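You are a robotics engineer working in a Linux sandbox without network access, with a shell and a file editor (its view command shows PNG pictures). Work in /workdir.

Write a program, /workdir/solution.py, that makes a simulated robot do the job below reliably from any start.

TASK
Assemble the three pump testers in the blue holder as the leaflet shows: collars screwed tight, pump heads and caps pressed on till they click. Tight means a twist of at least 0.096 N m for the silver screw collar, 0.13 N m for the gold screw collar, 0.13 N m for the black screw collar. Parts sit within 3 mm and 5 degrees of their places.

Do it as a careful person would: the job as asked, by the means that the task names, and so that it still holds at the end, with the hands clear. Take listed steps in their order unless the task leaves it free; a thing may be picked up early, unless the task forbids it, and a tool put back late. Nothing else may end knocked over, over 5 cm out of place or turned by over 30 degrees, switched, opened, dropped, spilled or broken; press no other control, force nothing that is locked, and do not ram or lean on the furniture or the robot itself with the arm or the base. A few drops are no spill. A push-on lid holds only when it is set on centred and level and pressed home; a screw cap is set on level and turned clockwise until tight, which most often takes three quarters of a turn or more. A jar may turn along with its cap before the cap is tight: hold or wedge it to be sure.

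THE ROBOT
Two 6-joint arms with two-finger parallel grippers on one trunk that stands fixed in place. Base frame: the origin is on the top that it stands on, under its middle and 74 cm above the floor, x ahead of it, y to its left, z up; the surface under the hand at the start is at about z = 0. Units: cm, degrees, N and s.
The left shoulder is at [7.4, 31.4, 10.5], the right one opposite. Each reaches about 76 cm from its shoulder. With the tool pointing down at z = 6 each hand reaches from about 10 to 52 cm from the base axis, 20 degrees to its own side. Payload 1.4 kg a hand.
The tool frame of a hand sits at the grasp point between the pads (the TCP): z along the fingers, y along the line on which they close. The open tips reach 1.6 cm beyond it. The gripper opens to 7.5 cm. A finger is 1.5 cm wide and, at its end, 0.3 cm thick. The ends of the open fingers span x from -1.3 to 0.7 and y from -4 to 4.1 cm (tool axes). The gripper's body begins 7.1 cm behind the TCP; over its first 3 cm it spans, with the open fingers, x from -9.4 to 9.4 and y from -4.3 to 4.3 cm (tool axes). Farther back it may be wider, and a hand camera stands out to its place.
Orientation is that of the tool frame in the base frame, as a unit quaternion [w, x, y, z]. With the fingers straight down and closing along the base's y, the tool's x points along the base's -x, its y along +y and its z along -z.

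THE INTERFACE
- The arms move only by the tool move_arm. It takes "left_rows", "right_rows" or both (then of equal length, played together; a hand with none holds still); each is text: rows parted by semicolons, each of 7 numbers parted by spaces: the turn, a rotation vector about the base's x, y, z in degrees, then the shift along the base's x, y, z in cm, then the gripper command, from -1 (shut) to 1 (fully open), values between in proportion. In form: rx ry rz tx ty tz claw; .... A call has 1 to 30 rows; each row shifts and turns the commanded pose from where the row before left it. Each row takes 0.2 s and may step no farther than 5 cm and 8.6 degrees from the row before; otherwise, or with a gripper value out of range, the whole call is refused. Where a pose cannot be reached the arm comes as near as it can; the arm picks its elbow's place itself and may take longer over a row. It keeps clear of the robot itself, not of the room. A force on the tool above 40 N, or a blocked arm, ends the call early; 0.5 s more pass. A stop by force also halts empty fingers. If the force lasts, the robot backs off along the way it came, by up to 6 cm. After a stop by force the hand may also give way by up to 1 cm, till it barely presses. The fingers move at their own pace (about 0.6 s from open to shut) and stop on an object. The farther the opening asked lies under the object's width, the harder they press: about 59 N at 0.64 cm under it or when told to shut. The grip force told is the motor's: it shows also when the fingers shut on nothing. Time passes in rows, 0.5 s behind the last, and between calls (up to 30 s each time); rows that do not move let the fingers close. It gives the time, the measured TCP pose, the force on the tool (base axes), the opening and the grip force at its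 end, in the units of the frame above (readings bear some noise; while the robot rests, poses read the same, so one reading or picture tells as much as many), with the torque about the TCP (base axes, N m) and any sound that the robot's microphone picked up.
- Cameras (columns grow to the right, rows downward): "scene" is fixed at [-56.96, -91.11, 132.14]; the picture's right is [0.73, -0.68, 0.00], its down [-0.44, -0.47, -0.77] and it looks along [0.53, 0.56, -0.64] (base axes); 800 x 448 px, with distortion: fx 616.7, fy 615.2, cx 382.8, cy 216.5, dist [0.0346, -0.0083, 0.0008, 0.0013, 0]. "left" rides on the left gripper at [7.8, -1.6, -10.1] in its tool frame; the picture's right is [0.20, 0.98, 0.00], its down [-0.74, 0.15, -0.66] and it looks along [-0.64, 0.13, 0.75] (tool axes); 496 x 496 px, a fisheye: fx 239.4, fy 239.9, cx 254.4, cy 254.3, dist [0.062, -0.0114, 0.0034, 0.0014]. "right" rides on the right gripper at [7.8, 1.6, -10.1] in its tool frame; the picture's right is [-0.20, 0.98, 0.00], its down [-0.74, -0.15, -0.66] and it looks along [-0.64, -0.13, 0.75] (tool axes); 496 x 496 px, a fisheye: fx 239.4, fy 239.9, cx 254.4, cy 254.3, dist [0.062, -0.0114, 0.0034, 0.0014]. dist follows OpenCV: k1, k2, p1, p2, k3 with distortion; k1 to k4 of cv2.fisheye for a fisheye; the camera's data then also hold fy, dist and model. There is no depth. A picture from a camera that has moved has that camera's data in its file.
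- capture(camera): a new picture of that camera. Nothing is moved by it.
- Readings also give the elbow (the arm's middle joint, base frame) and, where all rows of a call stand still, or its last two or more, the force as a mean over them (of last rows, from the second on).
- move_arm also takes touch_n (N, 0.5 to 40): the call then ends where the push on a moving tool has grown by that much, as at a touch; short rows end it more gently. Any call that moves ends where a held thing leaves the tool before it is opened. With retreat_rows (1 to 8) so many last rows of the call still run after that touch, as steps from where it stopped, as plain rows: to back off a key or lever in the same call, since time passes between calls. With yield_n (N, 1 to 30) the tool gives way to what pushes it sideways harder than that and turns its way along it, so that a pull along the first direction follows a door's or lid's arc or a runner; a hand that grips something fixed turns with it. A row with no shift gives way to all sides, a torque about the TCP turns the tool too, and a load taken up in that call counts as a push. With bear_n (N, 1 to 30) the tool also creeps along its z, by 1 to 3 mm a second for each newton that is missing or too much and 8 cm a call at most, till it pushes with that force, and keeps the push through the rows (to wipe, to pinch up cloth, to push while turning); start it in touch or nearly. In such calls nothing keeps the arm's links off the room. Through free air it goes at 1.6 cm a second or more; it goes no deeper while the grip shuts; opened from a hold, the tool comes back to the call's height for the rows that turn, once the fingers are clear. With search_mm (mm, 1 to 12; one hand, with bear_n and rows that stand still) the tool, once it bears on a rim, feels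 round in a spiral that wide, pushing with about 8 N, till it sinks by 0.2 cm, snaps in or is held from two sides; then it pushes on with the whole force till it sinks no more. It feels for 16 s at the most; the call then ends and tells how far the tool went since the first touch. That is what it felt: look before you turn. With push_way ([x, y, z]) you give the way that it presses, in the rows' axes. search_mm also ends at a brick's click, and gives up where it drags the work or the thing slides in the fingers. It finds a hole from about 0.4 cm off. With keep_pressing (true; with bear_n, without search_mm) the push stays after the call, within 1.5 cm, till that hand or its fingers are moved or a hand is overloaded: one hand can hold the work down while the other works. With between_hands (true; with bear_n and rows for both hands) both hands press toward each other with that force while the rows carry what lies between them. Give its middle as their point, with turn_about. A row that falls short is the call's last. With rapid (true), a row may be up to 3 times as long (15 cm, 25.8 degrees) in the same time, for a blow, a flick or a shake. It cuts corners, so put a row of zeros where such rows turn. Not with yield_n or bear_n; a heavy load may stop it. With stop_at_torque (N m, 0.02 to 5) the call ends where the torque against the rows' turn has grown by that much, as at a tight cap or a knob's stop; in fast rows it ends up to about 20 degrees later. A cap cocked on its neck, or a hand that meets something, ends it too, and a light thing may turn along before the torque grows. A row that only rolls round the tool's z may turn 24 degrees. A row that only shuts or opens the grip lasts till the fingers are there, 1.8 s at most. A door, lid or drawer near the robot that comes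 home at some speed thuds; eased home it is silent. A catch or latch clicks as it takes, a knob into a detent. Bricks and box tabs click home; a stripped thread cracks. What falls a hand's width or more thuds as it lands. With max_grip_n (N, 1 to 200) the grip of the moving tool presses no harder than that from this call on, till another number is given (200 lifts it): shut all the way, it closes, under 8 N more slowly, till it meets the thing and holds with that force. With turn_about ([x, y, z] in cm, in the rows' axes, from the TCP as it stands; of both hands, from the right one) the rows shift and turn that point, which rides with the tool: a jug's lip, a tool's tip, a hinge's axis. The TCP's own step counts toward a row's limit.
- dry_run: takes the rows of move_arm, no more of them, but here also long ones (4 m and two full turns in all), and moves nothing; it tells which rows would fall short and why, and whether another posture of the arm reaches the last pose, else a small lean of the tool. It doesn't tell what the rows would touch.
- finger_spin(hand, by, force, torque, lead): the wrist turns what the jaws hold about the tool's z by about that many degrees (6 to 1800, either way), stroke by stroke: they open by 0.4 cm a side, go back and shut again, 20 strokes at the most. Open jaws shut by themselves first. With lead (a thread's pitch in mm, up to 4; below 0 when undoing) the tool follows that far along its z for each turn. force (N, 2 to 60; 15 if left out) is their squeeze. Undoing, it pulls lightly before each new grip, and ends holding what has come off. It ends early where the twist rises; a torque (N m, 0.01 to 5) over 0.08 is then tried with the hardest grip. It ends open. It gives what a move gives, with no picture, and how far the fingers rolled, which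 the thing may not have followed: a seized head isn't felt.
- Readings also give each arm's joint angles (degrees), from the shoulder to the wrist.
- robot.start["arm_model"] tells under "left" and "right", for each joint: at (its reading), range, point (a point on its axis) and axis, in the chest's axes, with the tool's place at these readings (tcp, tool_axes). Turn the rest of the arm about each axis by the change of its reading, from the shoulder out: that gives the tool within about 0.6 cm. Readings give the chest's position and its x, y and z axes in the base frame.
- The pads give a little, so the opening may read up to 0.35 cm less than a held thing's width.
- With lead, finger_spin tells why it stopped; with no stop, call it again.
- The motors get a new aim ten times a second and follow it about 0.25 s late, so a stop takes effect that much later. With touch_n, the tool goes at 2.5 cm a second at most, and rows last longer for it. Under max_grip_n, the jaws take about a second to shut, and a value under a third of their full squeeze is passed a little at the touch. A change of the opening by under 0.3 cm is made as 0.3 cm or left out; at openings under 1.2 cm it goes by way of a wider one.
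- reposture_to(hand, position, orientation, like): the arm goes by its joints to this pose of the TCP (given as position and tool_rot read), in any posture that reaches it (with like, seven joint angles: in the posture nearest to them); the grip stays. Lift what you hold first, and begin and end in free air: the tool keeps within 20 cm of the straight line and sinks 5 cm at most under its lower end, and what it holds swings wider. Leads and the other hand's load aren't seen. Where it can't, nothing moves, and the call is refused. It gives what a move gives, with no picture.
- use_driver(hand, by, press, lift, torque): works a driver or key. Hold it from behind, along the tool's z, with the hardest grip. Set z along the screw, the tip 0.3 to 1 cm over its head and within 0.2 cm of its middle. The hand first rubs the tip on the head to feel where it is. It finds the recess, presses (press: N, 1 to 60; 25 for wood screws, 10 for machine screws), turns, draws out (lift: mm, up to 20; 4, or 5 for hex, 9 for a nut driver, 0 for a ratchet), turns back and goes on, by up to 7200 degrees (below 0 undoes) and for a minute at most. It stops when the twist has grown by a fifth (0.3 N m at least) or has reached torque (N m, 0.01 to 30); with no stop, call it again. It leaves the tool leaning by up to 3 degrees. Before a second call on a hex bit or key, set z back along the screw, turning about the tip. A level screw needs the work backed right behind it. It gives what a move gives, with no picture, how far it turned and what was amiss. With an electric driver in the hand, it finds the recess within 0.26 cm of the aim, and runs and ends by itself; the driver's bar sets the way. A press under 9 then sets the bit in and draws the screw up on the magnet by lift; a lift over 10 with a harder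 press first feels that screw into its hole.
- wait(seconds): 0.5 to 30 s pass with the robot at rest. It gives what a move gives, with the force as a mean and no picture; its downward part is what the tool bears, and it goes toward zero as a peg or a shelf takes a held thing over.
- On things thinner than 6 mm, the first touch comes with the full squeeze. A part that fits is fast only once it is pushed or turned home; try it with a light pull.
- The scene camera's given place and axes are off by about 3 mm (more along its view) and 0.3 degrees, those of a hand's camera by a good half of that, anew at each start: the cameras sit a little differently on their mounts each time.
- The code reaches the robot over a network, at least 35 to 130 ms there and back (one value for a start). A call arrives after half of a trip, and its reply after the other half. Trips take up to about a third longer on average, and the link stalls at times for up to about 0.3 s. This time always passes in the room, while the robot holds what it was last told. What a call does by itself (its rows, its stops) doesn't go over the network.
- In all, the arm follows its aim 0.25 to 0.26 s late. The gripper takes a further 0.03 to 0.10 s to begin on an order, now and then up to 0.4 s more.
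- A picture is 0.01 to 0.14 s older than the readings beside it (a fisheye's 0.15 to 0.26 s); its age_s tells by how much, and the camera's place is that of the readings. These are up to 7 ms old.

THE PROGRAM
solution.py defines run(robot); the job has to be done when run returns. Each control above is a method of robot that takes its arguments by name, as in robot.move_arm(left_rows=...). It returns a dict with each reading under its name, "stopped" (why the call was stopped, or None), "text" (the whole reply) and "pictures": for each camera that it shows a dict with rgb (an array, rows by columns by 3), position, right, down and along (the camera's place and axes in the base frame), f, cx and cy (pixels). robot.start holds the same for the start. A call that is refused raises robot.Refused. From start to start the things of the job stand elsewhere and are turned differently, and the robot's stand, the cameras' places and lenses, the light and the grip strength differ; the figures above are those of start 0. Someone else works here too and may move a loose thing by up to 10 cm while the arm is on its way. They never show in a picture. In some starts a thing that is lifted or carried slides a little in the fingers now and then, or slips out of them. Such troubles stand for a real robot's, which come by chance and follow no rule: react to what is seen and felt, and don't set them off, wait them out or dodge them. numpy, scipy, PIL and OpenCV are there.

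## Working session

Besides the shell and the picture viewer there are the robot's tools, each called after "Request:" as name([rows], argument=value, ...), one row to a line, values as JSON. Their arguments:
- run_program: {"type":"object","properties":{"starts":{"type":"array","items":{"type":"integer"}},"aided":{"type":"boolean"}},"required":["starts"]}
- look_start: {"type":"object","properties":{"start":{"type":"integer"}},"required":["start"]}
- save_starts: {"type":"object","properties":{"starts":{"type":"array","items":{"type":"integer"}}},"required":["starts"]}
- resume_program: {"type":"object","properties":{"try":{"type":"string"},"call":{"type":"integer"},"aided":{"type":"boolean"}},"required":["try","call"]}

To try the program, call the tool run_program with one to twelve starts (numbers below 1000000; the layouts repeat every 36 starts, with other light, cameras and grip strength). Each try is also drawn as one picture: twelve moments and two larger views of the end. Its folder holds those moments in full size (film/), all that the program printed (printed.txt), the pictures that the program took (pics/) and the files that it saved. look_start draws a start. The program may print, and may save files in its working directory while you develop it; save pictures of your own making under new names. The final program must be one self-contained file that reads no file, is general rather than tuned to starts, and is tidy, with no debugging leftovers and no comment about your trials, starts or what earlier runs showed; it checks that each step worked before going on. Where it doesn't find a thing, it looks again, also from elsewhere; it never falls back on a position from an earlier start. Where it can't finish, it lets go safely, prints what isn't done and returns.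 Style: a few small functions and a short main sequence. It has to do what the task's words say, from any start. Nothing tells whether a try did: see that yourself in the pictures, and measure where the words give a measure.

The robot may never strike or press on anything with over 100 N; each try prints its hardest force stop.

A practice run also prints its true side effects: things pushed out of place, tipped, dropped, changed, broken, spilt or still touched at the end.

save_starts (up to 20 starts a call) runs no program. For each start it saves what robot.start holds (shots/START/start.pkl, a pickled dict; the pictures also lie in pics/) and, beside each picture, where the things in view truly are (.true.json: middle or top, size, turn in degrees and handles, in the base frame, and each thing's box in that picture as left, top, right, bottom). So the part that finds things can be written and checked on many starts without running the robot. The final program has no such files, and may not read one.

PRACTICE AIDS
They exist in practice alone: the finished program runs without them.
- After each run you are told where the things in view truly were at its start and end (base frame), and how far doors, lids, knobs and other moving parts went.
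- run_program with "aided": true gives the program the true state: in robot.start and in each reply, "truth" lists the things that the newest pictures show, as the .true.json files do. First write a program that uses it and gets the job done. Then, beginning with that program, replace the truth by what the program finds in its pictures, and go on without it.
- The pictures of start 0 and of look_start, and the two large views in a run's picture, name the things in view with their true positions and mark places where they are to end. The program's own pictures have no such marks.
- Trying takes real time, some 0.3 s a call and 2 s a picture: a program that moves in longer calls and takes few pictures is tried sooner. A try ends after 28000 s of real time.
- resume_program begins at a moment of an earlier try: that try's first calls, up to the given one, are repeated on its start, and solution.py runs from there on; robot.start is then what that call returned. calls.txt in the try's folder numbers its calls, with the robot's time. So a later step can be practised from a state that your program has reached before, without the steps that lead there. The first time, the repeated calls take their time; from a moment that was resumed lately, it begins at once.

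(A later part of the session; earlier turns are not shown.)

```bash
cd /workdir && cat src/e_sight.py src/f_plan.py
```

```text
# ---------------------------------------------------------------- seeing the parts

# Shades (see below) of the bottles, of the metal and plastic parts and of the holder, less those of the wood.
PAINTS = {"serum": (-0.8, -1.05, -1.6), "foundation": (-0.2, 0.5, -0.15), "cleanser": (-0.3, -1.4, 0.8),
          "silver": (-0.15, -0.7, -0.17), "gold": (-0.45, 1.5, 0.63), "black": (-1.2, -0.75, -0.22),
          "wood": (-0.1, 0, 0), "blue": (-0.7, -2.9, -0.2)}
PAINT_SPREAD = vec(0.4, 0.4, 0.22)
MOTIONS = np.eye(6)


def shades(rgb):
    """Brightness, redness over blueness, and greenness, on a logarithmic scale."""
    return np.log(rgb + 8) @ np.float32([[1, 9, -7], [1, 0, 14], [1, -9, -7]]) / 3


def edge_field(view):
    """How sharply an edge stands out at each pixel, as a vector at twice the edge's angle."""
    if view.field is None:
        image = cv2.GaussianBlur(shades(view.rgb) * np.float32([1, 0.4, 0.3]), (0, 0), 0.7)
        gx, gy = (cv2.Scharr(image, cv2.CV_32F, *order) / 32 for order in ((1, 0), (0, 1)))
        energy = cv2.GaussianBlur((gx * gx + gy * gy).sum(2), (0, 0), 2.5) + 0.025 ** 2
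        view.field = np.dstack([(gy * gy - gx * gx).sum(2), -2 * (gx * gy).sum(2)]) / energy[..., None]
    return view.field


def wood_shade(view):
    if view.wood is None:
        seen = shades(view.rgb[10:300:5, ::5]).reshape(-1, 3)
        wooden = seen[(seen[:, 1] > 0.9) & (seen[:, 0] > 3.8)]
        view.wood = np.median(wooden, 0) if len(wooden) > 60 else vec(4.9, 1.3, 0.2)
    return view.wood


def edge_fit(part, view, motions, hiding=()):
    """How well the part's edges agree with a picture after each small motion (shift, turn)."""
    points, ways = part.marks(view.t)
    shown = visible(view, points, hiding)
    if shown.sum() < 8:
        return np.zeros(len(motions))
    points, ways = points[shown], ways[shown]
    way = unit(view.project(points + 0.01 * ways) - view.project(points))
    doubled = np.c_[way[:, 0] ** 2 - way[:, 1] ** 2, 2 * way[:, 0] * way[:, 1]]
    moved = (points - part.middle) @ exp(motions[:, 3:]).transpose(0, 2, 1) + part.middle + motions[:, None, :3]
    fits = np.tanh(0.6 * (sample(edge_field(view), view.project(moved)) * doubled).sum(-1))
    return fits.sum(1) / max(len(points), len(shown) / 2)


def fit(part, view, ranges, steps, hiding=()):
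    """The part moved, by up to the given motions either way, to where it fits a picture best; and how well."""
    ranges = np.array(ranges)
    for _ in range(3):
        motions = grid(*[np.linspace(-1, 1, n) for n in steps]) @ ranges
        scores = edge_fit(part, view, motions, hiding)
        part = part.moved(motions[scores.argmax()])
        ranges, steps = ranges * 1.5 / (np.array(steps)[:, None] - 1), [5] * len(steps)
    return part, scores.max()


def paint_shares(view, paint, points):
    """For each point, the chance that what shows there has the paint."""
    seen = shades(sample(view.rgb, view.project(points))) - wood_shade(view)
    likeness = 1 / (1 + norm((seen[:, None] - np.float32(list(PAINTS.values()))) / PAINT_SPREAD) ** 2) ** 2
    return likeness[:, list(PAINTS).index(paint)] / likeness.sum(1)


def paint_fit(part, view, hiding=()):
    """How well a picture shows the part's own colours at its place, and wood beside it (0 to 1)."""

    def share(paint, points):
        points = points[~behind(hiding, view.t, points)]
        return paint_shares(view, paint, points).mean() if len(points) else 0.4

    ring = circle(part.sections()[0][0] + 1.2, 0)[:, 0] + part.middle * vec(1, 1, 0)
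    beside_it = share("wood", ring[np.argsort(norm(ring - view.t))[:len(ring) // 2]])
    return np.prod([share(*patch) ** 0.5 for patch in part.patches(view.t)]) * (0.65 + 0.35 * beside_it)


def label_evidence(bottle, view, hiding):
    """How much a picture speaks for the labels, with their red strips, being on the bottle's x faces."""
    r, evidence = bottle.tester.width / 2, 0.0
    strips = grid(bottle.tester.height - 4.6 + vec(-0.4, 0, 0.4, 1.3), np.linspace(0.7 - r, r - 0.7, 7), [r])[:, ::-1]
    for k, R in enumerate(bottle.R @ turn(2, np.arange(4) * np.pi / 2)):
        points = strips @ R.T + bottle.p
        facing = unit(view.t - points[10]) @ R[:, 0]
        if facing > 0.2 and visible(view, points, hiding).mean() > 0.8:
            red, green, _ = np.log(sample(view.rgb, view.project(points)) + 8).T
            redness = np.median((red - green).reshape(4, 7), 1)
            evidence += (-1) ** k * facing * np.clip((redness[:3].max() - redness[3] - 0.2) / 0.15, -1, 2)
    return evidence


def band_evidence(cap, view, hiding):
    """How much a picture speaks for the band round the cap's open end being where its pose has it."""
    ring = circle(cap.sections()[0][0], 0)[:, 0] @ cap.R.T
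    facing = ring[np.argsort(ring @ (cap.p - view.t))[:7]]
    points = cap.p + facing + vec(0.55, 1.5, 3.5, 4.45)[:, None, None] * cap.R[:, 2]
    if visible(view, points.reshape(-1, 3), hiding).mean() < 0.9:
        return 0.0
    steps = np.minimum(norm(np.diff(shades(sample(view.rgb, view.project(points))), axis=0)), 0.8).mean(1)
    return 8 * (steps[0] - steps[2]) * norm(np.cross(unit(view.t - cap.middle), cap.R[:, 2])) ** 4


def orient(cell, part, views):
    """Settles which faces of a bottle bear the labels, or which end of a cap is open."""
    test = {"bottle": label_evidence, "cap": band_evidence}.get(part.kind)
    hiding, evidence = cell.furniture() + cell.part_solids([part]), min(part.sureness, 1.5)
    for view in best_views(views, part.middle, hiding, 8) if test else ():
        seen, score = fit(part, view, 0.6 * MOTIONS[:2], (9, 9), hiding)
        evidence += test(seen, view, hiding) * np.clip(3 * score, 0, 1) * 25 / norm(view.t - part.p)
    if evidence < 0:
        part.go(part.moved(np.r_[0, 0, 0, part.R[:, 2] * np.pi / 2 if part.kind == "bottle" else part.R[:, 0] * np.pi]))
    part.sureness = abs(evidence)


def oddness(views, xs, ys):
    """A map of how unlike bare wood the table looks in all pictures that show it."""
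    points = np.stack(np.broadcast_arrays(xs[:, None], ys, 0.9), -1)
    total, weight = np.zeros((2, len(xs), len(ys)))
    for view in views:
        seen = shades(sample(cv2.GaussianBlur(view.rgb, (0, 0), 0.8), view.project(points)))
        wooden = np.float32(norm((seen - wood_shade(view)) / vec(0.55, 0.6, 0.3)) < 1)[..., None]
        around = cv2.blur(seen * wooden, (31, 31)) / (cv2.blur(wooden, (31, 31))[..., None] + 1e-6)
        quality = sight(view.arm, view.R[None], view.t[None], points.reshape(-1, 3)).reshape(total.shape)
        total += quality * np.log(cv2.blur(np.minimum(norm(seen - around), 0.6), (3, 3)) + 0.02)
        weight += quality
    return np.float32(np.exp(total / (weight + 1e-9)) * (weight > 0.05))


def table_map(cell, views):
    xs, ys = np.arange(2, 56, 0.25), cell.holder[1] + np.arange(-58, 57, 0.25)
    return oddness(views, xs, ys), grid(xs, ys, [0.3]).reshape(len(xs), len(ys), 3)


def find_leaflet(cell):
    """Fits the leaflet's foot to where the bare wood ends."""
    odd, points = table_map(cell, cell.views)
    poses = grid(np.arange(2, 20, 0.4), np.arange(-30, -17, 0.5), np.arange(-10, 10, 1) * DEG) + cell.holder
    width = np.arange(-20.8, 21, 1.3)

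    def level(xs, ys):
        at = grid(xs, ys, [0]) @ turn(2, -poses[:, 2]) + poses[:, None] * vec(1, 1, 0)
        return np.minimum(sample(odd, 4 * (at - points[0, 0])[..., 1::-1]), 0.3).mean(1)

    cell.leaflet = poses[np.argmax(2 * level((-0.7, 1), width) - level([-2.3], width) - 0.15 * level((0, 2), (-22.5, 22.5)))]


def odd_spots(cell, views, known):
    """Places on the table where something lies that is none of the known solids."""
    odd, points = table_map(cell, views)
    taken = np.min([solid.distance(points) for solid in known], 0) < 0.9
    odd[taken] = 0.05
    blobs = cv2.GaussianBlur(odd, (0, 0), 2) + cv2.GaussianBlur(odd, (0, 0), 5) - 1.5 * cv2.GaussianBlur(odd, (0, 0), 11)
    peaks = (blobs == maximum_filter(blobs, 15)) & (blobs > 0.1) & ~taken
    return points[peaks][np.argsort(-blobs[peaks])][:45]


def painted_spots(cell, part, views, known):
    """The places on the table at which the pictures agree best on the part's paint."""
    xs, ys = np.arange(2, 56, 0.5), cell.holder[1] + np.arange(-58, 57, 0.5)
    paint, height = (part.tester.bottle, 2.5) if part.kind == "bottle" else (part.tester.colour, 0.9)
    points = grid(xs, ys, [height])
    total, weight = np.zeros((2, len(points)))
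    for view in views:
        quality = sight(view.arm, view.R[None], view.t[None], points)[0]
        total += quality * paint_shares(view, paint, points)
        weight += quality
    free = np.min([solid.distance(points) for solid in known], 0) > 0.7
    share = cv2.GaussianBlur((free * total / (weight + 0.3)).reshape(len(xs), -1), (0, 0), height)
    peaks = np.flatnonzero((share == maximum_filter(share, 7)) & (share > 0.15))
    return points[peaks[np.argsort(-share.flat[peaks])[:4]]]


def best_views(views, point, hiding, count=5):
    worth = [sight(view.arm, view.R[None], view.t[None], point[None])[0, 0] / norm(view.t - point) for view in views]
    ranked = (views[i] for i in np.argsort(worth)[::-1] if worth[i] > 0)
    return list(islice((view for view in ranked if not behind(hiding, view.t, point[None])[0]), count))


def weigh(part, views, reach, hiding):
    """The part shifted to where it fits several pictures best, each with some slack; and how well."""
    offsets = np.arange(-reach, reach + 0.01, 0.25)
    motions = grid(offsets, offsets) @ MOTIONS[:2]
    slack = 0.25 * norm(motions[:, None] - motions) ** 2
    fits = np.array([edge_fit(part, view, motions, hiding) - slack for view in views])
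    weights = [1 / norm(view.t - part.p) for view in views]
    scores = np.average(fits.max(2), 0, weights)
    best = scores.argmax()
    paints = [paint_fit(part.moved(motions[i]), view, hiding) for i, view in zip(fits[:, best].argmax(1), views)]
    return part.moved(motions[best]), (scores[best] + 0.45 * np.average(paints, 0, weights)) * (1 - 0.3 / len(views))


def recognise(part, spot, views, stances, hiding):
    """The best pose for a part near a spot on the table, and its score."""
    guesses = [part.resting(spot, R) for R in stances]
    if np.mean([paint_shares(view, *list(guesses[0].patches(view.t))[1]) for view in views]) < 0.12:
        return None, 0.0
    best = max((weigh(guess, views[:3], 1.5, hiding) for guess in guesses), key=lambda found: found[1])[0]
    turns = (-10, -5, 0, 5, 10) if part.kind == "bottle" or abs(best.R[2, 2]) < 0.5 else (0,)
    return max((weigh(best.moved(MOTIONS[5] * a * DEG), views, 1, hiding) for a in turns), key=lambda found: found[1])


def find_parts(cell, parts, views, upset=False, enough=0.36):
    """Gives poses to those parts that the pictures show on the table."""
    known, found, places = cell.furniture() + cell.part_solids(parts), [], []
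    hints = [(spot, parts) for spot in odd_spots(cell, views, known)]
    hints += [(spot, [part]) for part in parts for spot in painted_spots(cell, part, views, known)]
    for spot, likely in hints:
        near = best_views(views, vec(*spot[:2], 1.3), known)
        hiding = [solid for solid in known if solid.distance(spot + UP) < 4]
        found += [(*recognise(part, spot, near, part.stances(upset), hiding), part) for part in likely if near]
    found = [(guess, score * 0.75 ** sum(norm(guess.middle - place) < 1.5 for place in part.missed), part)
             for guess, score, part in found if score > 0.25 and min(solid.distance(guess.middle * vec(1, 1, 0.1)) for solid in known) > 0.6]
    for guess, score, part in sorted(found, key=lambda entry: -entry[1]):
        place = next((place for place in places if norm(guess.middle - next(iter(place.values()))[0].middle) < 3), None)
        if place is None:
            places.append(place := {})
        place.setdefault(part, (guess, score))
    scores = np.array([[place.get(part, (None, 0))[1] for place in places] for part in parts])
    for i, j in zip(*linear_sum_assignment(scores, maximize=True)):
        if scores[i, j] > enough:
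            parts[i].go(places[j][parts[i]][0])
            orient(cell, parts[i], views)


# ---------------------------------------------------------------- planning grasps

SPINS = np.arange(0, 360, 7.5) * DEG
PITCHES = np.arange(-125, 126, 5) * DEG
BEST_PITCH = {"bottle": 15, "pump": 30, "collar": 15, "head": 15, "cap": 55}
PRESSED = ("head", "cap")
PLAY = 1.2  # how much wider than a part the fingers open


@dataclass
class Move:
    """One carry: the arm, its hold on the part where it lies, and the part's next place."""
    arm: Arm
    grasp: Grasp
    pitch: float
    spin: float
    goal: Part
    score: float
    index: tuple  # of the hold among the scores


def tool_pose(part, grasp, spin, pitch):
    """The tool's pose when it holds a part."""
    R = part.R @ attitude(spin, pitch, grasp.roll) @ turn(2, grasp.twist)
    return part.p + part.R[:, 2] * grasp.height - R @ GRIP, R


def hold_room(cell, arm, part, p, R, width, rise, more=()):
    """How safe tool poses on a part are (0 to 1), from its place up to a height above it."""
    rises = 0, rise / 2, rise
    stack = [other for other in cell.parts if other.tester is part.tester and (
        other.kind == part.kind or other.p is not None and norm((other.p - part.p)[:2]) < 1)]
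    hand, solids = hand_balls(arm.side, width + PLAY), cell.solids(arm, stack) + list(more)
    hand = hand[hand[:, 3] > 0.46] if part.kind == "pump" else hand
    slack = np.min([arm.slack(inverse(arm.shoulder, p + UP * z, R)) for z in (-0.5, *rises)], 0)
    score = np.minimum(0.3 + slack / (9 * DEG), 1) * (slack > 0)
    for z in rises:
        if (left := score > 0).any():
            q = inverse(arm.shoulder, p[left] + UP * z, R[left])
            allowed = 0.25 + 0.75 * allowed_room(arm.side, arm.to_motors(q), width + PLAY)
            score[left] = np.minimum(score[left], (np.minimum(clearance(arm.shoulder, q, hand, solids), allowed) + cell.leeway) / 1.65)
    if part.kind in PRESSED and not part.on_table and (left := score > 0).any():
        strength = np.minimum(arm.strength(inverse(arm.shoulder, p[left], R[left]), width) / 36, 1)
        score[left] *= 0.05 + 0.95 * strength ** 3 if part.engaged else 0.7 + 0.3 * strength
    return np.maximum(score, 0)


def novelty(cell, arm, part, p, R):
    """A factor that counts against tool poses like those in which the part has given trouble."""
    factor = np.ones(len(p))
    for name, other, p0, R0 in cell.tried:
        if name == str(part) and other is arm:
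            factor *= 1 - 0.4 * np.exp(-(norm(log(R @ R0.T)) / (20 * DEG)) ** 2) * (norm(p - p0) < 3)
    return factor


def hold_scores(cell, part, more=()):
    """How good each hold (arm, grasp, spin, pitch) on a part is, for taking it from its place or setting it there."""
    spin, pitch = grid(SPINS, PITCHES).T
    best = (15 if part.engaged else BEST_PITCH[part.kind]) * DEG
    scores = np.zeros((2, len(part.grasps()), len(spin)))
    for (a, arm), (g, grasp) in product(enumerate(cell.arms), enumerate(part.grasps())):
        p, R = tool_pose(part, grasp, spin, pitch)
        fits = (np.abs(R[:, 2, 1]) < 0.3) & (R[:, 2, 2] < 0.05) & (part.on_table or g == 0)
        fits &= np.cos(4 * spin) > 0.999 if (part.kind, g) == ("bottle", 0) else True
        fits &= np.abs(np.sin(pitch)) > 0.999 if grasp.twist else True
        fits &= abs(part.R[2, 2]) > 0.5 or not grasp.roll
        fits &= np.abs(pitch - 20 * DEG) < 16 * DEG if part.kind == "collar" and not part.on_table else True
        if part.on_table:
            liking = (0.7 - 0.3 * R[:, 2, 2]) * (1 - np.abs(R[:, 2, 1])) * (1 - 0.15 * min(g, 1) - 0.1 * grasp.twist)
        else:
            liking = np.maximum(1 - 0.7 * np.abs(pitch - best), 0.6 - 0.4 * np.abs(pitch + best))
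        if fits.any():
            room = hold_room(cell, arm, part, p[fits], R[fits], grasp.width, part.rise, more)
            scores[a, g, fits] = room * np.maximum(liking[fits], 0) * novelty(cell, arm, part, p[fits], R[fits])
    return scores.reshape(2, -1, len(SPINS), len(PITCHES))


def best_move(cell, here, there, goal):
    """The move with the best hold that suits two places. A standing round part may arrive spun any way."""
    apart = np.subtract.outer(SPINS, SPINS)[..., None]
    alike = np.cos(2 * apart) > 0.999 if goal.kind == "bottle" else np.ones(apart.shape)
    here, there = here[:, :, :, None], there[:, :, None]
    both = (0.8 * np.minimum(here, there) + 0.2 * here * there) * alike
    arm, grasp, spin, _, pitch = np.unravel_index(both.argmax(), both.shape)
    return Move(cell.arms[arm], goal.grasps()[grasp], PITCHES[pitch], SPINS[spin], goal, both.max(), (arm, grasp, spin, pitch))


def leave(cell, part, move):
    """How good a hold can be at best, for the room that the controller leaves it. Near the robot's body a dry run tells."""
    arm, opening = move.arm, move.grasp.width + PLAY
    p, R = tool_pose(part, move.grasp, move.spin, move.pitch)
    shifts = np.vstack([vec(1, 0.5, 0)[:, None] * part.rise * UP] + [r * turn(2, np.arange(4) * np.pi / 2)[..., 0] for r in (0.25, 0.6)])
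    q = arm.to_motors(inverse(arm.shoulder, p + shifts, R))
    q = np.clip(np.where(np.isnan(q), q[2], q), LOWEST, HIGHEST)
    if allowed_room(arm.side, q, opening).min() > 1.5 and abs(q[2, 0]) < 75 * DEG:
        return 1.0
    cell.park(cell.arms[arm is cell.arms[0]])
    outside = np.clip(q[0] * vec(0.8, 1, 1, 1, 1, 1) - vec(0, 0.15, 0.3, 0, 0, 0), LOWEST, HIGHEST)
    barred = arm.barred(np.vstack([np.linspace(arm.aim, outside, 7)[1:], (outside + q[0]) / 2, q]), opening)
    return min([0 if k < 10 else 0.04 if k < 14 else 0.15 for k in barred if k > 6], default=1.0)


def feasible_move(cell, part, here, there, goal):
    """The best move whose hold the controller allows; those that it does not are marked down in the scores."""
    while (move := best_move(cell, here, there, goal)).score > 0:
        if here[move.index] <= (most := leave(cell, part, move)):
            break
        here[move.index] = most
    return move


def free_spots(cell, part, count=45):
    """Copies of a part that rest on the bare table, well away from all else."""
    spots = RANDOM.uniform((16, cell.holder[1] - 45, 1), (40, cell.holder[1] + 45, 1), (60 * count, 3))
    room = np.min([solid.distance(spots) for solid in cell.furniture() + cell.part_solids([part])], 0)
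    nearest = max([np.eye(3), turn(1, np.pi / 2), turn(1, np.pi)], key=lambda R: -abs(R[2, 2] - part.R[2, 2]))
    stances = [nearest, nearest, np.eye(3)] + [turn(1, np.pi / 2)] * int(part.R[2, 2] < -0.5)
    spots = spots[np.argsort(-np.minimum(room, 7.5), kind="stable")][:count]
    return [part.resting(spot, turn(2, RANDOM.uniform(0, 2 * np.pi)) @ stances[k % len(stances)])
            for k, spot in enumerate(spots)]


def direct_move(cell, part):
    seat, here = part.seated(cell), hold_scores(cell, part)
    return feasible_move(cell, part, here, here if part.engaged else hold_scores(cell, seat), seat)


def relay_move(cell, part, more=()):
    """The best move to a spot on the table from which the part is easier to seat."""
    seat, moves = part.seated(cell), []
    here, there = hold_scores(cell, part), hold_scores(cell, seat)
    for spot in free_spots(cell, part):
        at = hold_scores(cell, spot, more)
        moves.append(feasible_move(cell, part, here, at, spot))
        onward = best_move(cell, at, there, seat).score + 0.05 * at.max()
        moves[-1].score = 0.5 * min(moves[-1].score, onward) + 0.1 * moves[-1].score * onward
    return max(moves, key=lambda move: move.score)


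def making_room(cell, part):
    """The moves that take a loose neighbour out of the way to a part, each with that neighbour."""
    before, keep_free = hold_scores(cell, part).max(), [post(*part.middle[:2], 12, 5)]
    for other in cell.parts:
        if other is not part and other.p is not None and other.on_table and norm(other.middle - part.middle) < 22:
            p, other.p = other.p, None
            after = hold_scores(cell, part).max()
            other.p = p
            if after > 1.5 * before + 0.1:
                move = relay_move(cell, other, keep_free)
                move.score = min(move.score, 0.5 * after)
                yield other, move


def choose(cell, parts):
    """The part that is best taken next to get on with the parts of one step, and its move."""
    options = [(part, direct_move(cell, part)) for part in parts]
    if max(move.score for _, move in options) < 0.42:
        options += [(part, relay_move(cell, part)) for part in parts if part.kind != "pump" and not part.engaged]
    if max(move.score for _, move in options) < 0.12:
        options += [option for part in parts for option in making_room(cell, part)]
    part, move = max(options, key=lambda option: option[1].score)
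    if move.score < 0.02 and cell.leeway < 0.8:
        cell.leeway += 0.2
        return choose(cell, parts)
    if move.score <= 0:
        raise Hopeless(f"there is no way to take hold of the {part}")
    return part, move


def hemmed_in(cell):
    """A small part that is better moved out of its corner before the testers stand in the way, and that move."""
    testers = [solid for part in cell.parts for solid in part.seated(cell).solids()]
    for part in cell.parts:
        if part.kind != "bottle" and part.p is not None and part.on_table:
            later = hold_scores(cell, part, testers).max()
            if later < 0.4 and hold_scores(cell, part).max() > later + 0.12:
                return part, relay_move(cell, part, testers)
    return None


def placing(cell, arm, goal):
    """The best way for the arm to bring the part that it holds to a goal: its score, and the goal spun to suit."""
    spun = goal.R @ turn(2, (0, np.pi) if goal.kind == "bottle" else SPINS)
    R = spun @ arm.held.R.T
    p = goal.p - R @ arm.held.p
    way = np.nan_to_num(norm(inverse(arm.shoulder, p, R) - arm.joints()))
    scores = hold_room(cell, arm, goal, p, R, arm.width, goal.rise) * (1 - 0.04 * way) * (1 - np.abs(R[:, 2, 1]))
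    scores *= novelty(cell, arm, goal, p, R)
    return scores.max(), Part(goal.kind, goal.tester, goal.p, spun[scores.argmax()])
```

```bash
cd /workdir && cat src/g_skills.py src/h_main.py
```

```text
# ---------------------------------------------------------------- taking a part

SQUEEZE = {"bottle": 35, "pump": 45, "collar": 55, "head": 55, "cap": 15}


def locate(cell, part, view):
    """Corrects a part's place from a close picture; tells whether the picture shows it."""
    hiding = cell.furniture() + cell.part_solids([part])
    reach = 1.5 if part.on_table else 0.7
    ranges, steps = [reach * MOTIONS[0], reach * MOTIONS[1]], [25, 25]
    if part.kind == "bottle" or abs(part.R[2, 2]) < 0.5:
        ranges, steps = ranges + [20 * DEG * MOTIONS[5]], steps + [9]
    seen, score = fit(part, view, ranges, steps, hiding)
    if score + 0.45 * paint_fit(seen, view, hiding if part.on_table else ()) < 0.36:
        return False
    part.go(seen)
    orient(cell, part, [view])
    return True


def hover(cell, part, move, height):
    """Takes the open fingers over a part; gives the tool's pose for the grasp."""
    p, R = tool_pose(part, move.grasp, move.spin, move.pitch)
    cell.tried.append((str(part), move.arm, p, R))
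    move.arm.opening = move.grasp.width + PLAY
    cell.go(move.arm, p + height * UP, R)
    return p, R


def approach(cell, part, move):
    """Brings the open fingers round a part; gives the picture from just above, and whether it showed the part."""
    arm, height = move.arm, min(part.rise, 5)
    planned = hover(cell, part, move, height)
    view = arm.look()
    if not (seen := locate(cell, part, view)) and part.on_table:
        raise part.lost("is not where it was")
    p, R = tool_pose(part, move.grasp, move.spin, move.pitch)
    if norm(p - planned[0]) > 1.2 or norm(log(R @ planned[1].T)) > 15 * DEG:
        raise Trouble(f"the {part} lies otherwise than thought")
    arm.settle(p + height * UP, R, 0.3, 2)
    arm.settle(p, R, 0.12, 5)
    if norm(arm.miss(p, R)[:3]) > 0.5:
        raise Trouble(f"the fingers are held up on their way to the {part}")
    return view, seen


def measure_hold(cell, arm, part, before):
    """Sees how a part sits in the fingers; the picture from before the grasp helps to tell the depth."""
    view = arm.look()
    p, R = arm.pose()
    level, across = unit(np.cross(UP, R[:, 1])), R[:, 1]
    centred = part.moved(sideways(across * ((p - part.middle) @ across)))
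    seen = fit(centred, view, [sideways(0.45 * level), sideways(0.12 * across)], (13, 3), cell.furniture())[0]
    along = (seen.p - centred.p) @ level
    slopes = [ray @ level / ray[2] for ray in p + R @ GRIP - [before.t, view.t]]
    best, up = np.linalg.lstsq([[1, -slopes[0]], [1, -slopes[1]], [0, 0.75]], [0, along, 0], rcond=None)[0]
    part.go(seen.moved(sideways((best - along) * level + up * UP)))
    arm.hold(part)


def pick(cell, part, move):
    """Grips a part and lifts it clear."""
    arm, rise = move.arm, part.rise
    view, seen = approach(cell, part, move)
    across = tool_pose(part, move.grasp, move.spin, move.pitch)[1][:, 1]
    arm.grip(0, SQUEEZE[part.kind])
    if not -0.5 < arm.width - move.grasp.width < (0.45 if part.engaged or move.grasp.roll else 0.2):
        raise Trouble(f"the fingers do not hold the {part}") if seen else part.lost("is gone", fell=True)
    if not part.engaged:
        part.go(part.moved(np.r_[0, 0, 0, np.cross(across, arm.pose()[1][:, 1])]))
        measure_hold(cell, arm, part, view)
        arm.lift(rise)


def has_slid(cell, arm):
    """Sees whether the part has slid or swung in the fingers, and notes it if so. They hide too much of a head."""
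    if (part := arm.part).kind == "head":
        return False
    view, (p, R), hiding = arm.look(), arm.pose(), cell.part_solids([part])
    swing = np.r_[np.cross(R[:, 1], part.middle - p - R @ GRIP), R[:, 1]]
    slide = 2.5 if part.kind == "bottle" else 1.2
    near = fit(part, view, [sideways(0.08 * R[:, 1]), 0.15 * MOTIONS[2], 1.5 * DEG * swing], (3, 5, 3), hiding)[1]
    seen, score = fit(part, view, [slide * MOTIONS[2], 24 * DEG * swing], (41, 25), hiding)
    if score < max(1.15 * near + 0.03, 0.28):
        return False
    part.go(seen)
    arm.hold(part)
    return True


# ---------------------------------------------------------------- seating a part

REST = {"bottle": 0, "pump": 0, "collar": 0.6, "head": 0.1, "cap": 0.1}  # above its seat, before it is fastened
OVERHANG = {"bottle": 0.14, "collar": 0, "head": 0.07, "cap": 0.25}  # toward the camera, beyond where it seems to be
HOPS = sorted(grid(range(-5, 6), range(-2, 3)) @ [(1, 0), (0.5, 0.87)], key=lambda hop: norm(hop * vec(1, 1.4)))[:23]
FIRM_SQUEEZE = 36
SCREWING_SQUEEZE = 21  # the fingers slip before the thread can come to harm


def as_seen(cell, view, part):
    """A part that is fixed to the holder, moved to where a picture shows the holder to be."""
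    nudge, edges = fit_holder(cell, view, np.repeat([0.3 * DEG, 0.2], 3))
    Rc, t = nudged(view, nudge * (len(edges) > 25))
    return Part(part.kind, part.tester, view.t + view.R @ Rc.T @ (part.p - t), part.R)


def stack_lean(cell, view, goal, seen):
    """How the parts below a goal lean in their pocket: the shift for each cm above the holder."""
    leans = grid(*[np.linspace(-4, 4, 33) * DEG] * 2, [0])
    turns, pivot = np.cross(UP, leans), seen.p + (HOLDER_TOP - goal.p[2]) * UP
    scores = -0.02 * (norm(leans) / (2 * DEG)) ** 2
    for part in cell.parts:
        if part.tester is goal.tester and part.done:
            shifted = part.placed(seen.p - goal.p, np.eye(3))
            motions = np.c_[np.cross(turns, shifted.middle - pivot), turns]
            scores += edge_fit(shifted, view, motions, cell.furniture() + cell.part_solids([part]))
    return leans[scores.argmax()]


def carry(cell, arm, goal):
    """Takes the held part over a goal; gives the goal, spun to suit the hold."""
    for _ in range(3):
        score, spun = placing(cell, arm, goal)
        if score <= 0:
            raise Trouble(f"no room to put the {goal} down as it is held")
        cell.go(arm, *arm.bringing(spun, goal.rise))
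        if not has_slid(cell, arm):
            return spun
    raise Trouble(f"the {goal} does not stay still in the fingers")


def height_over(arm, goal):
    return (arm.part.p - goal.p)[2]


def lower(arm, goal, floor, steps=(0.6,)):
    """Lowers the held part over a goal till it rests on something or gets to a floor; gives its height."""
    for step in steps:
        height, before = height_over(arm, goal), np.inf
        while floor < height < before - 0.25:
            arm.line(*arm.bringing(goal, max(height - step, floor - step / 2)), 0.25, 0, FADE[4:])
            height, before = height_over(arm, goal), height
    return height


def hand_axes(arm, goal):
    """The level directions, over a goal, toward the hand's camera and along the line on which the fingers close."""
    closing = arm.bringing(goal)[1][:, 1]
    return np.array([np.cross(UP, closing), closing])


def beside(arm, goal, along, across):
    return goal.moved(sideways(vec(along, across) @ hand_axes(arm, goal)))


def room_over(cell, arm, goal, height):
    p, R = arm.bringing(goal, height)
    return hold_room(cell, arm, goal, p[None], R[None], arm.width, 0.5)[0]


def touch_down(cell, arm, goal):
    """Sets the held part on the ledge beside the opening; gives by how much it lands higher than thought."""
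    (aside, height), errors = goal.ledge(), []
    way = max((1, -1), key=lambda way: room_over(cell, arm, beside(arm, goal, 0, way * aside), height))
    for more in (0, 0.35, -0.35):
        spot = beside(arm, goal, 0, way * (aside + more))
        arm.settle(*arm.bringing(spot, height + 0.9), 0.15, 3)
        errors.append(lower(arm, spot, height - 1, (0.6, 1)) - height)
        arm.line(*arm.bringing(spot, height + max(errors[-1], 0) + 0.6), fade=[0])
        if errors[-1] > -0.5:
            break
    return max(errors) * (abs(max(errors)) < 1)


def gauge(cell, arm, goal):
    """The goal as it is seen from close by and felt. An error in height shows one along the line of sight."""
    height, axes = goal.ledge()[1], hand_axes(arm, goal)
    arm.settle(*arm.bringing(goal, height + 0.9), 0.3, 2)
    view = arm.look()
    seen = as_seen(cell, view, goal)
    lean = axes @ stack_lean(cell, view, goal, seen) * (goal.p[2] + height - HOLDER_TOP)
    seen = beside(arm, seen, *lean * vec(0.45, 1.15))
    error, ray = touch_down(cell, arm, seen), view.t - arm.part.p
    along = 0.75 * np.clip(ray @ axes[0] / max(ray[2], 1), -0.8, 0.8) * np.clip(error, -0.6, 0.6)
    seen = beside(arm, seen.moved(sideways(error * UP)), along - OVERHANG[goal.kind], 0)
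    arm.line(*arm.bringing(seen, height + 0.6), fade=[0])
    return seen


def peck(arm, goal, gate, drop):
    """Lowers the held part gently from just above an edge; gives how far it gets past."""
    arm.settle(*arm.bringing(goal, gate + 0.25 + drop / 3), 0.1, 2)
    return gate - lower(arm, goal, gate - 0.7 * drop)


def feel_in(cell, arm, goal, gate, drop, play):
    """Gets the held part past an edge, trying ever farther to the side; gives the goal as it was felt, or None."""
    for k, hop in enumerate(hop for hop in HOPS if play * norm(hop) < 1.1):
        aim = beside(arm, goal, *play * hop)
        depth = peck(arm, aim, gate, drop)
        if goal.kind != "collar" and (depth > drop / 2 or k % 4 == 1) and has_slid(cell, arm) or depth < -drop / 2:
            break
        if depth > drop / 2:
            return aim
        arm.line(*arm.bringing(aim, gate + 0.25 + drop / 3), fade=[0])
    return None


def goes_in(cell, arm, goal):
    """Lowers the held part into its seat; tells whether it has come to rest there."""
    rest, seen = REST[goal.kind], gauge(cell, arm, goal) if goal.kind != "pump" else None
    for gate in goal.gates():
        if goal.kind == "pump":
            arm.settle(*arm.bringing(goal, gate[0] + 0.9), 0.3, 2)
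            seen = as_seen(cell, arm.look(), goal)
        if not (felt := feel_in(cell, arm, seen, *gate)):
            return False
    if lower(arm, felt, rest - 0.8) > rest + 0.45:
        arm.line(*arm.bringing(felt, rest), 0.5, 8)
    return -0.6 < height_over(arm, felt) - rest < 0.9


def insert(cell, arm, goal):
    """Takes the held part to a seat and puts it in, starting afresh from above if it does not go."""
    for _ in range(3):
        spun = carry(cell, arm, goal)
        cell.tried.append((str(goal), arm, *arm.bringing(spun)))
        arm.grip(0, max(SQUEEZE[goal.kind], FIRM_SQUEEZE))
        if goes_in(cell, arm, spun):
            return
        arm.lift(goal.rise - height_over(arm, goal))
    if goal.kind == "head" and arm.part.fell:  # its two ends look alike, so it may have landed the other way up
        arm.part.go(arm.part.moved(np.r_[0, 0, 0, np.pi * arm.part.R[:, 0]]))
        arm.hold(arm.part)
    raise Trouble(f"the {goal} does not go in")


def press(arm, part):
    """Pushes the gripped part down harder and harder, as far as the posture allows, till it clicks."""
    arm.grip(0, max(SQUEEZE[part.kind], FIRM_SQUEEZE))
    (p, R), most = arm.pose(), arm.strength(arm.joints()[None], arm.width)[0]
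    for force in PRESSES:
        if arm.clicked or force > most or norm(arm.force) > 36 or arm.push(vec(*p[:2], arm.pose()[0][2]), R, force):
            break
    if not arm.clicked:
        raise Trouble(f"the {part} does not click")


def stroke(arm, axis, p, R, start, end, twist):
    """Turns the gripped collar clockwise; gives the angle reached, and whether the collar withstands the twist."""
    angle, width, firm, wary = start, arm.width, 0, 0
    while angle > end + DEG and firm < 3 and arm.width > width - 0.3:
        ahead = max(angle - (4 if wary else 20) * DEG, end)
        arm.orbit(axis, p, R, angle, ahead, 2.5)
        angle, lag = ahead, (arm.aim - arm.motors - arm.bias)[5] * STIFFNESS[5]
        wary = 6 if min(lag, arm.moment[2]) > 0.17 else max(wary - 1, 0)
        firm += min(lag, arm.moment[2]) > twist
    return angle, firm >= 2


def screw(cell, arm, collar):
    """Turns the gripped collar, stroke by stroke, till it is tight; a stop that comes early is tried again."""
    (p, R), axis, width = arm.pose(), collar.p, collar.tester.collar
    angles = np.arange(-240, 241, 5) * DEG
    T = turn(2, angles)
    blocked = angles[hold_room(cell, arm, collar, axis + T @ (p - axis), T @ R, width, 0.6) < 0.4]
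    last, first = blocked[blocked < 0].max() + 5 * DEG, blocked[blocked > 0].min() - 5 * DEG
    start, stops, limit = 0.0, 0, collar.turned + 1300 * DEG
    while collar.turned < limit and first - last > 30 * DEG:
        arm.grip(0, SCREWING_SQUEEZE + np.clip(collar.turned - 14.5, 0, 6))
        if not -0.5 < arm.width - width < 0.45:
            raise Trouble(f"the fingers do not hold the {collar}")
        end, tight = stroke(arm, axis, p, R, start, last, 0.1 + 1.4 * collar.tester.twist)
        sunk = 0.3 / (2 * np.pi) * np.diff(np.minimum(collar.turned + vec(0, start - end), 4 * np.pi))[0]
        collar.turned, p, stops = collar.turned + start - end, p - sunk * UP, tight * (stops + 1)
        if stops > (0 if collar.turned > 650 * DEG else 2):
            return
        arm.push(*arm.pose(), 0)
        arm.grip(width + PLAY)
        arm.orbit(axis, p, R, end, start := first)
        arm.settle(axis + turn(2, first) @ (p - axis), turn(2, first) @ R, 0.12, 3)
    collar.turned = 0.0
    raise Trouble(f"the {collar} does not get tight")


def release(arm, height):
    """Eases off, opens the fingers (wider if the arm may drift) and draws them up."""
    p, R = arm.pose()
    arm.push(p, R, 0)
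    arm.grip(min(max(arm.width, 1) + PLAY * (2.5 if arm.adrift else 1), FULL_OPENING))
    if arm.adrift:
        arm.regain()
        arm.line(p, R)
    arm.lift(height)


def shows(cell, part, arm=None, tries=4):
    """Whether a part shows at its place in the holder or the rack, if need be from other sides."""
    for k in range(tries):
        if k or arm is None:
            move = direct_move(cell, part)
            hover(cell, part, move, min(part.rise, 4))
            arm = move.arm
        view = arm.look()
        ranges, hiding = [0.6 * MOTIONS[2], sideways(0.2 * view.R[:, 0])], cell.furniture() + cell.part_solids([part])
        seen, score = fit(as_seen(cell, view, part), view, ranges, (13, 5), hiding)
        if score > 0.26 and score + 0.45 * paint_fit(seen, view) > 0.37:
            return True
    return False


def seat(cell, arm, part):
    """Brings the gripped part to its seat and fastens it there."""
    goal, arm.clicked = part.seated(cell), False
    if not part.engaged:
        insert(cell, arm, goal)
    arm.part, part.engaged = None, True
    if part.kind == "collar":
        screw(cell, arm, part)
    elif part.kind in PRESSED:
        press(arm, part)
    part.go(goal)
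    part.done, cell.leeway = True, LEEWAY
    release(arm, min(part.rise, 4))
    if part.kind not in PRESSED and not shows(cell, part, arm):
        raise part.lost("does not show at its seat", fell=True)


def set_down(cell, arm, spot):
    """Stands or lays the held part on the table, or hangs a pump back in its rack."""
    part = arm.part
    if spot.on_table:
        spot = carry(cell, arm, spot)
        arm.settle(*arm.bringing(spot, 0.6), 0.15, 3)
        lower(arm, spot, -1.5)
        spot = part.resting(part.middle, spot.R)
    else:
        insert(cell, arm, spot)
    release(arm, 4)
    part.go(spot)


# ---------------------------------------------------------------- the job

def explore(cell):
    """Calibrates both arms on the holder, then finds the leaflet and the parts."""
    find_holder(cell)
    for arm in cell.arms:
        calibrate_arm(cell, arm)
        survey(cell, arm, table_points(cell, arm), cell.views)
    for view in cell.views:
        edges = fit_holder(cell, view, np.repeat([0.5 * DEG, 0.3], 3))[1]
        view.edges = edges if len(edges) > 100 else []
    calibrate(cell, matching_rays(cell.views))
    find_leaflet(cell)
    for part in cell.parts:
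        if part.kind == "pump":
            part.go(part.racked(cell))
    find_parts(cell, [part for part in cell.parts if part.p is None], cell.views)
    cell.unknown_height = 0


def fell_home(cell, part):
    """Whether a part that slipped out over its seat, or over the rack, has dropped in there."""
    seat = part.seated(cell)
    for home in [seat] + [part.racked(cell)] * (part.kind == "pump"):
        if part.fell and norm((part.missed[0] - home.p)[:2]) < 2 and part.missed[0][2] > home.middle[2]:
            part.go(home)
            if shows(cell, part, tries=2):
                part.engaged = home is seat
                return True
            part.p = None
    return False


def search(cell, part):
    """Looks for a lost part, first round where it was and then all over the table."""
    cell.unknown_height = part.tester.height + 0.4 if part.kind == "bottle" else 4
    views = []
    for radius, enough in (13, 0.36), (25, 0.36), (200, 0.36), (200, 0.27):
        for arm in sorted(cell.arms, key=lambda arm: arm.is_parked):
            points = table_points(cell, arm)
            if part.missed:
                points = points[norm((points - part.missed[0])[:, :2]) < radius]
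            if len(points) > 8:
                survey(cell, arm, points, views)
        find_parts(cell, [part], views, part.fell or radius > 13, enough)
        if part.p is not None:
            height, cell.unknown_height = cell.unknown_height, 0
            if hold_scores(cell, part).max() > 0:
                return
            part.p, cell.unknown_height = None, height
    raise Hopeless(f"the {part} is not to be found")


def back_off(cell):
    """After a trouble: lifts the working hand clear, and puts down what it holds."""
    for arm in cell.arms:
        if arm.is_parked:
            continue
        if not arm.part and arm.opening == 0:
            release(arm, 4.5)
        else:
            arm.lift(arm.part.seated(cell).rise + 0.5 if arm.part else 4.5)
        if part := arm.part:
            has_slid(cell, arm)
            spots = [part.racked(cell)] if part.kind == "pump" else free_spots(cell, part)
            set_down(cell, arm, max(spots, key=lambda spot: placing(cell, arm, spot)[0]))


def next_move(cell, parts):
    """Makes one carry toward getting the parts of a step seated."""
    for part in cell.parts:
        if part.p is None and not fell_home(cell, part):
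            search(cell, part)
        if part.engaged and not part.done:
            part.go(part.seated(cell).moved(sideways(REST[part.kind] / 2 * UP)))
    early = hemmed_in(cell) if not any(part.done for part in cell.parts) else None
    part, move = early or choose(cell, parts)
    pick(cell, part, move)
    if move.goal.on_table:
        set_down(cell, move.arm, move.goal)
    else:
        seat(cell, move.arm, part)


def assemble(cell):
    """Works through the leaflet's steps, and tries again where something goes wrong."""
    troubled = False
    for _ in range(45):
        if not (left := [part for part in cell.parts if not part.done]):
            return
        try:
            if troubled:
                back_off(cell)
            troubled = False
            next_move(cell, [part for part in left if part.kind == left[0].kind])
        except Trouble as trouble:
            print(f"Trying again: {trouble}.")
            troubled = True
    raise Hopeless("too many tries")


def wind_up(cell):
    """Puts down what is still held, and parks both arms."""
    for _ in range(3):
        try:
            back_off(cell)
            for arm in cell.arms:
                cell.park(arm)
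            return
        except Trouble as trouble:
            print(f"While clearing the hands: {trouble}.")


def run(robot):
    cell = Cell(robot)
    cell.parts = [Part(kind, tester) for kind in KINDS for tester in TESTERS]
    try:
        explore(cell)
        assemble(cell)
    except (Trouble, Hopeless) as trouble:
        print(f"Stopping: {trouble}.")
    wind_up(cell)
    left = [str(part) for part in cell.parts if not part.done]
    print("Not done: " + ", ".join(left) if left else "All three testers are assembled.")
```

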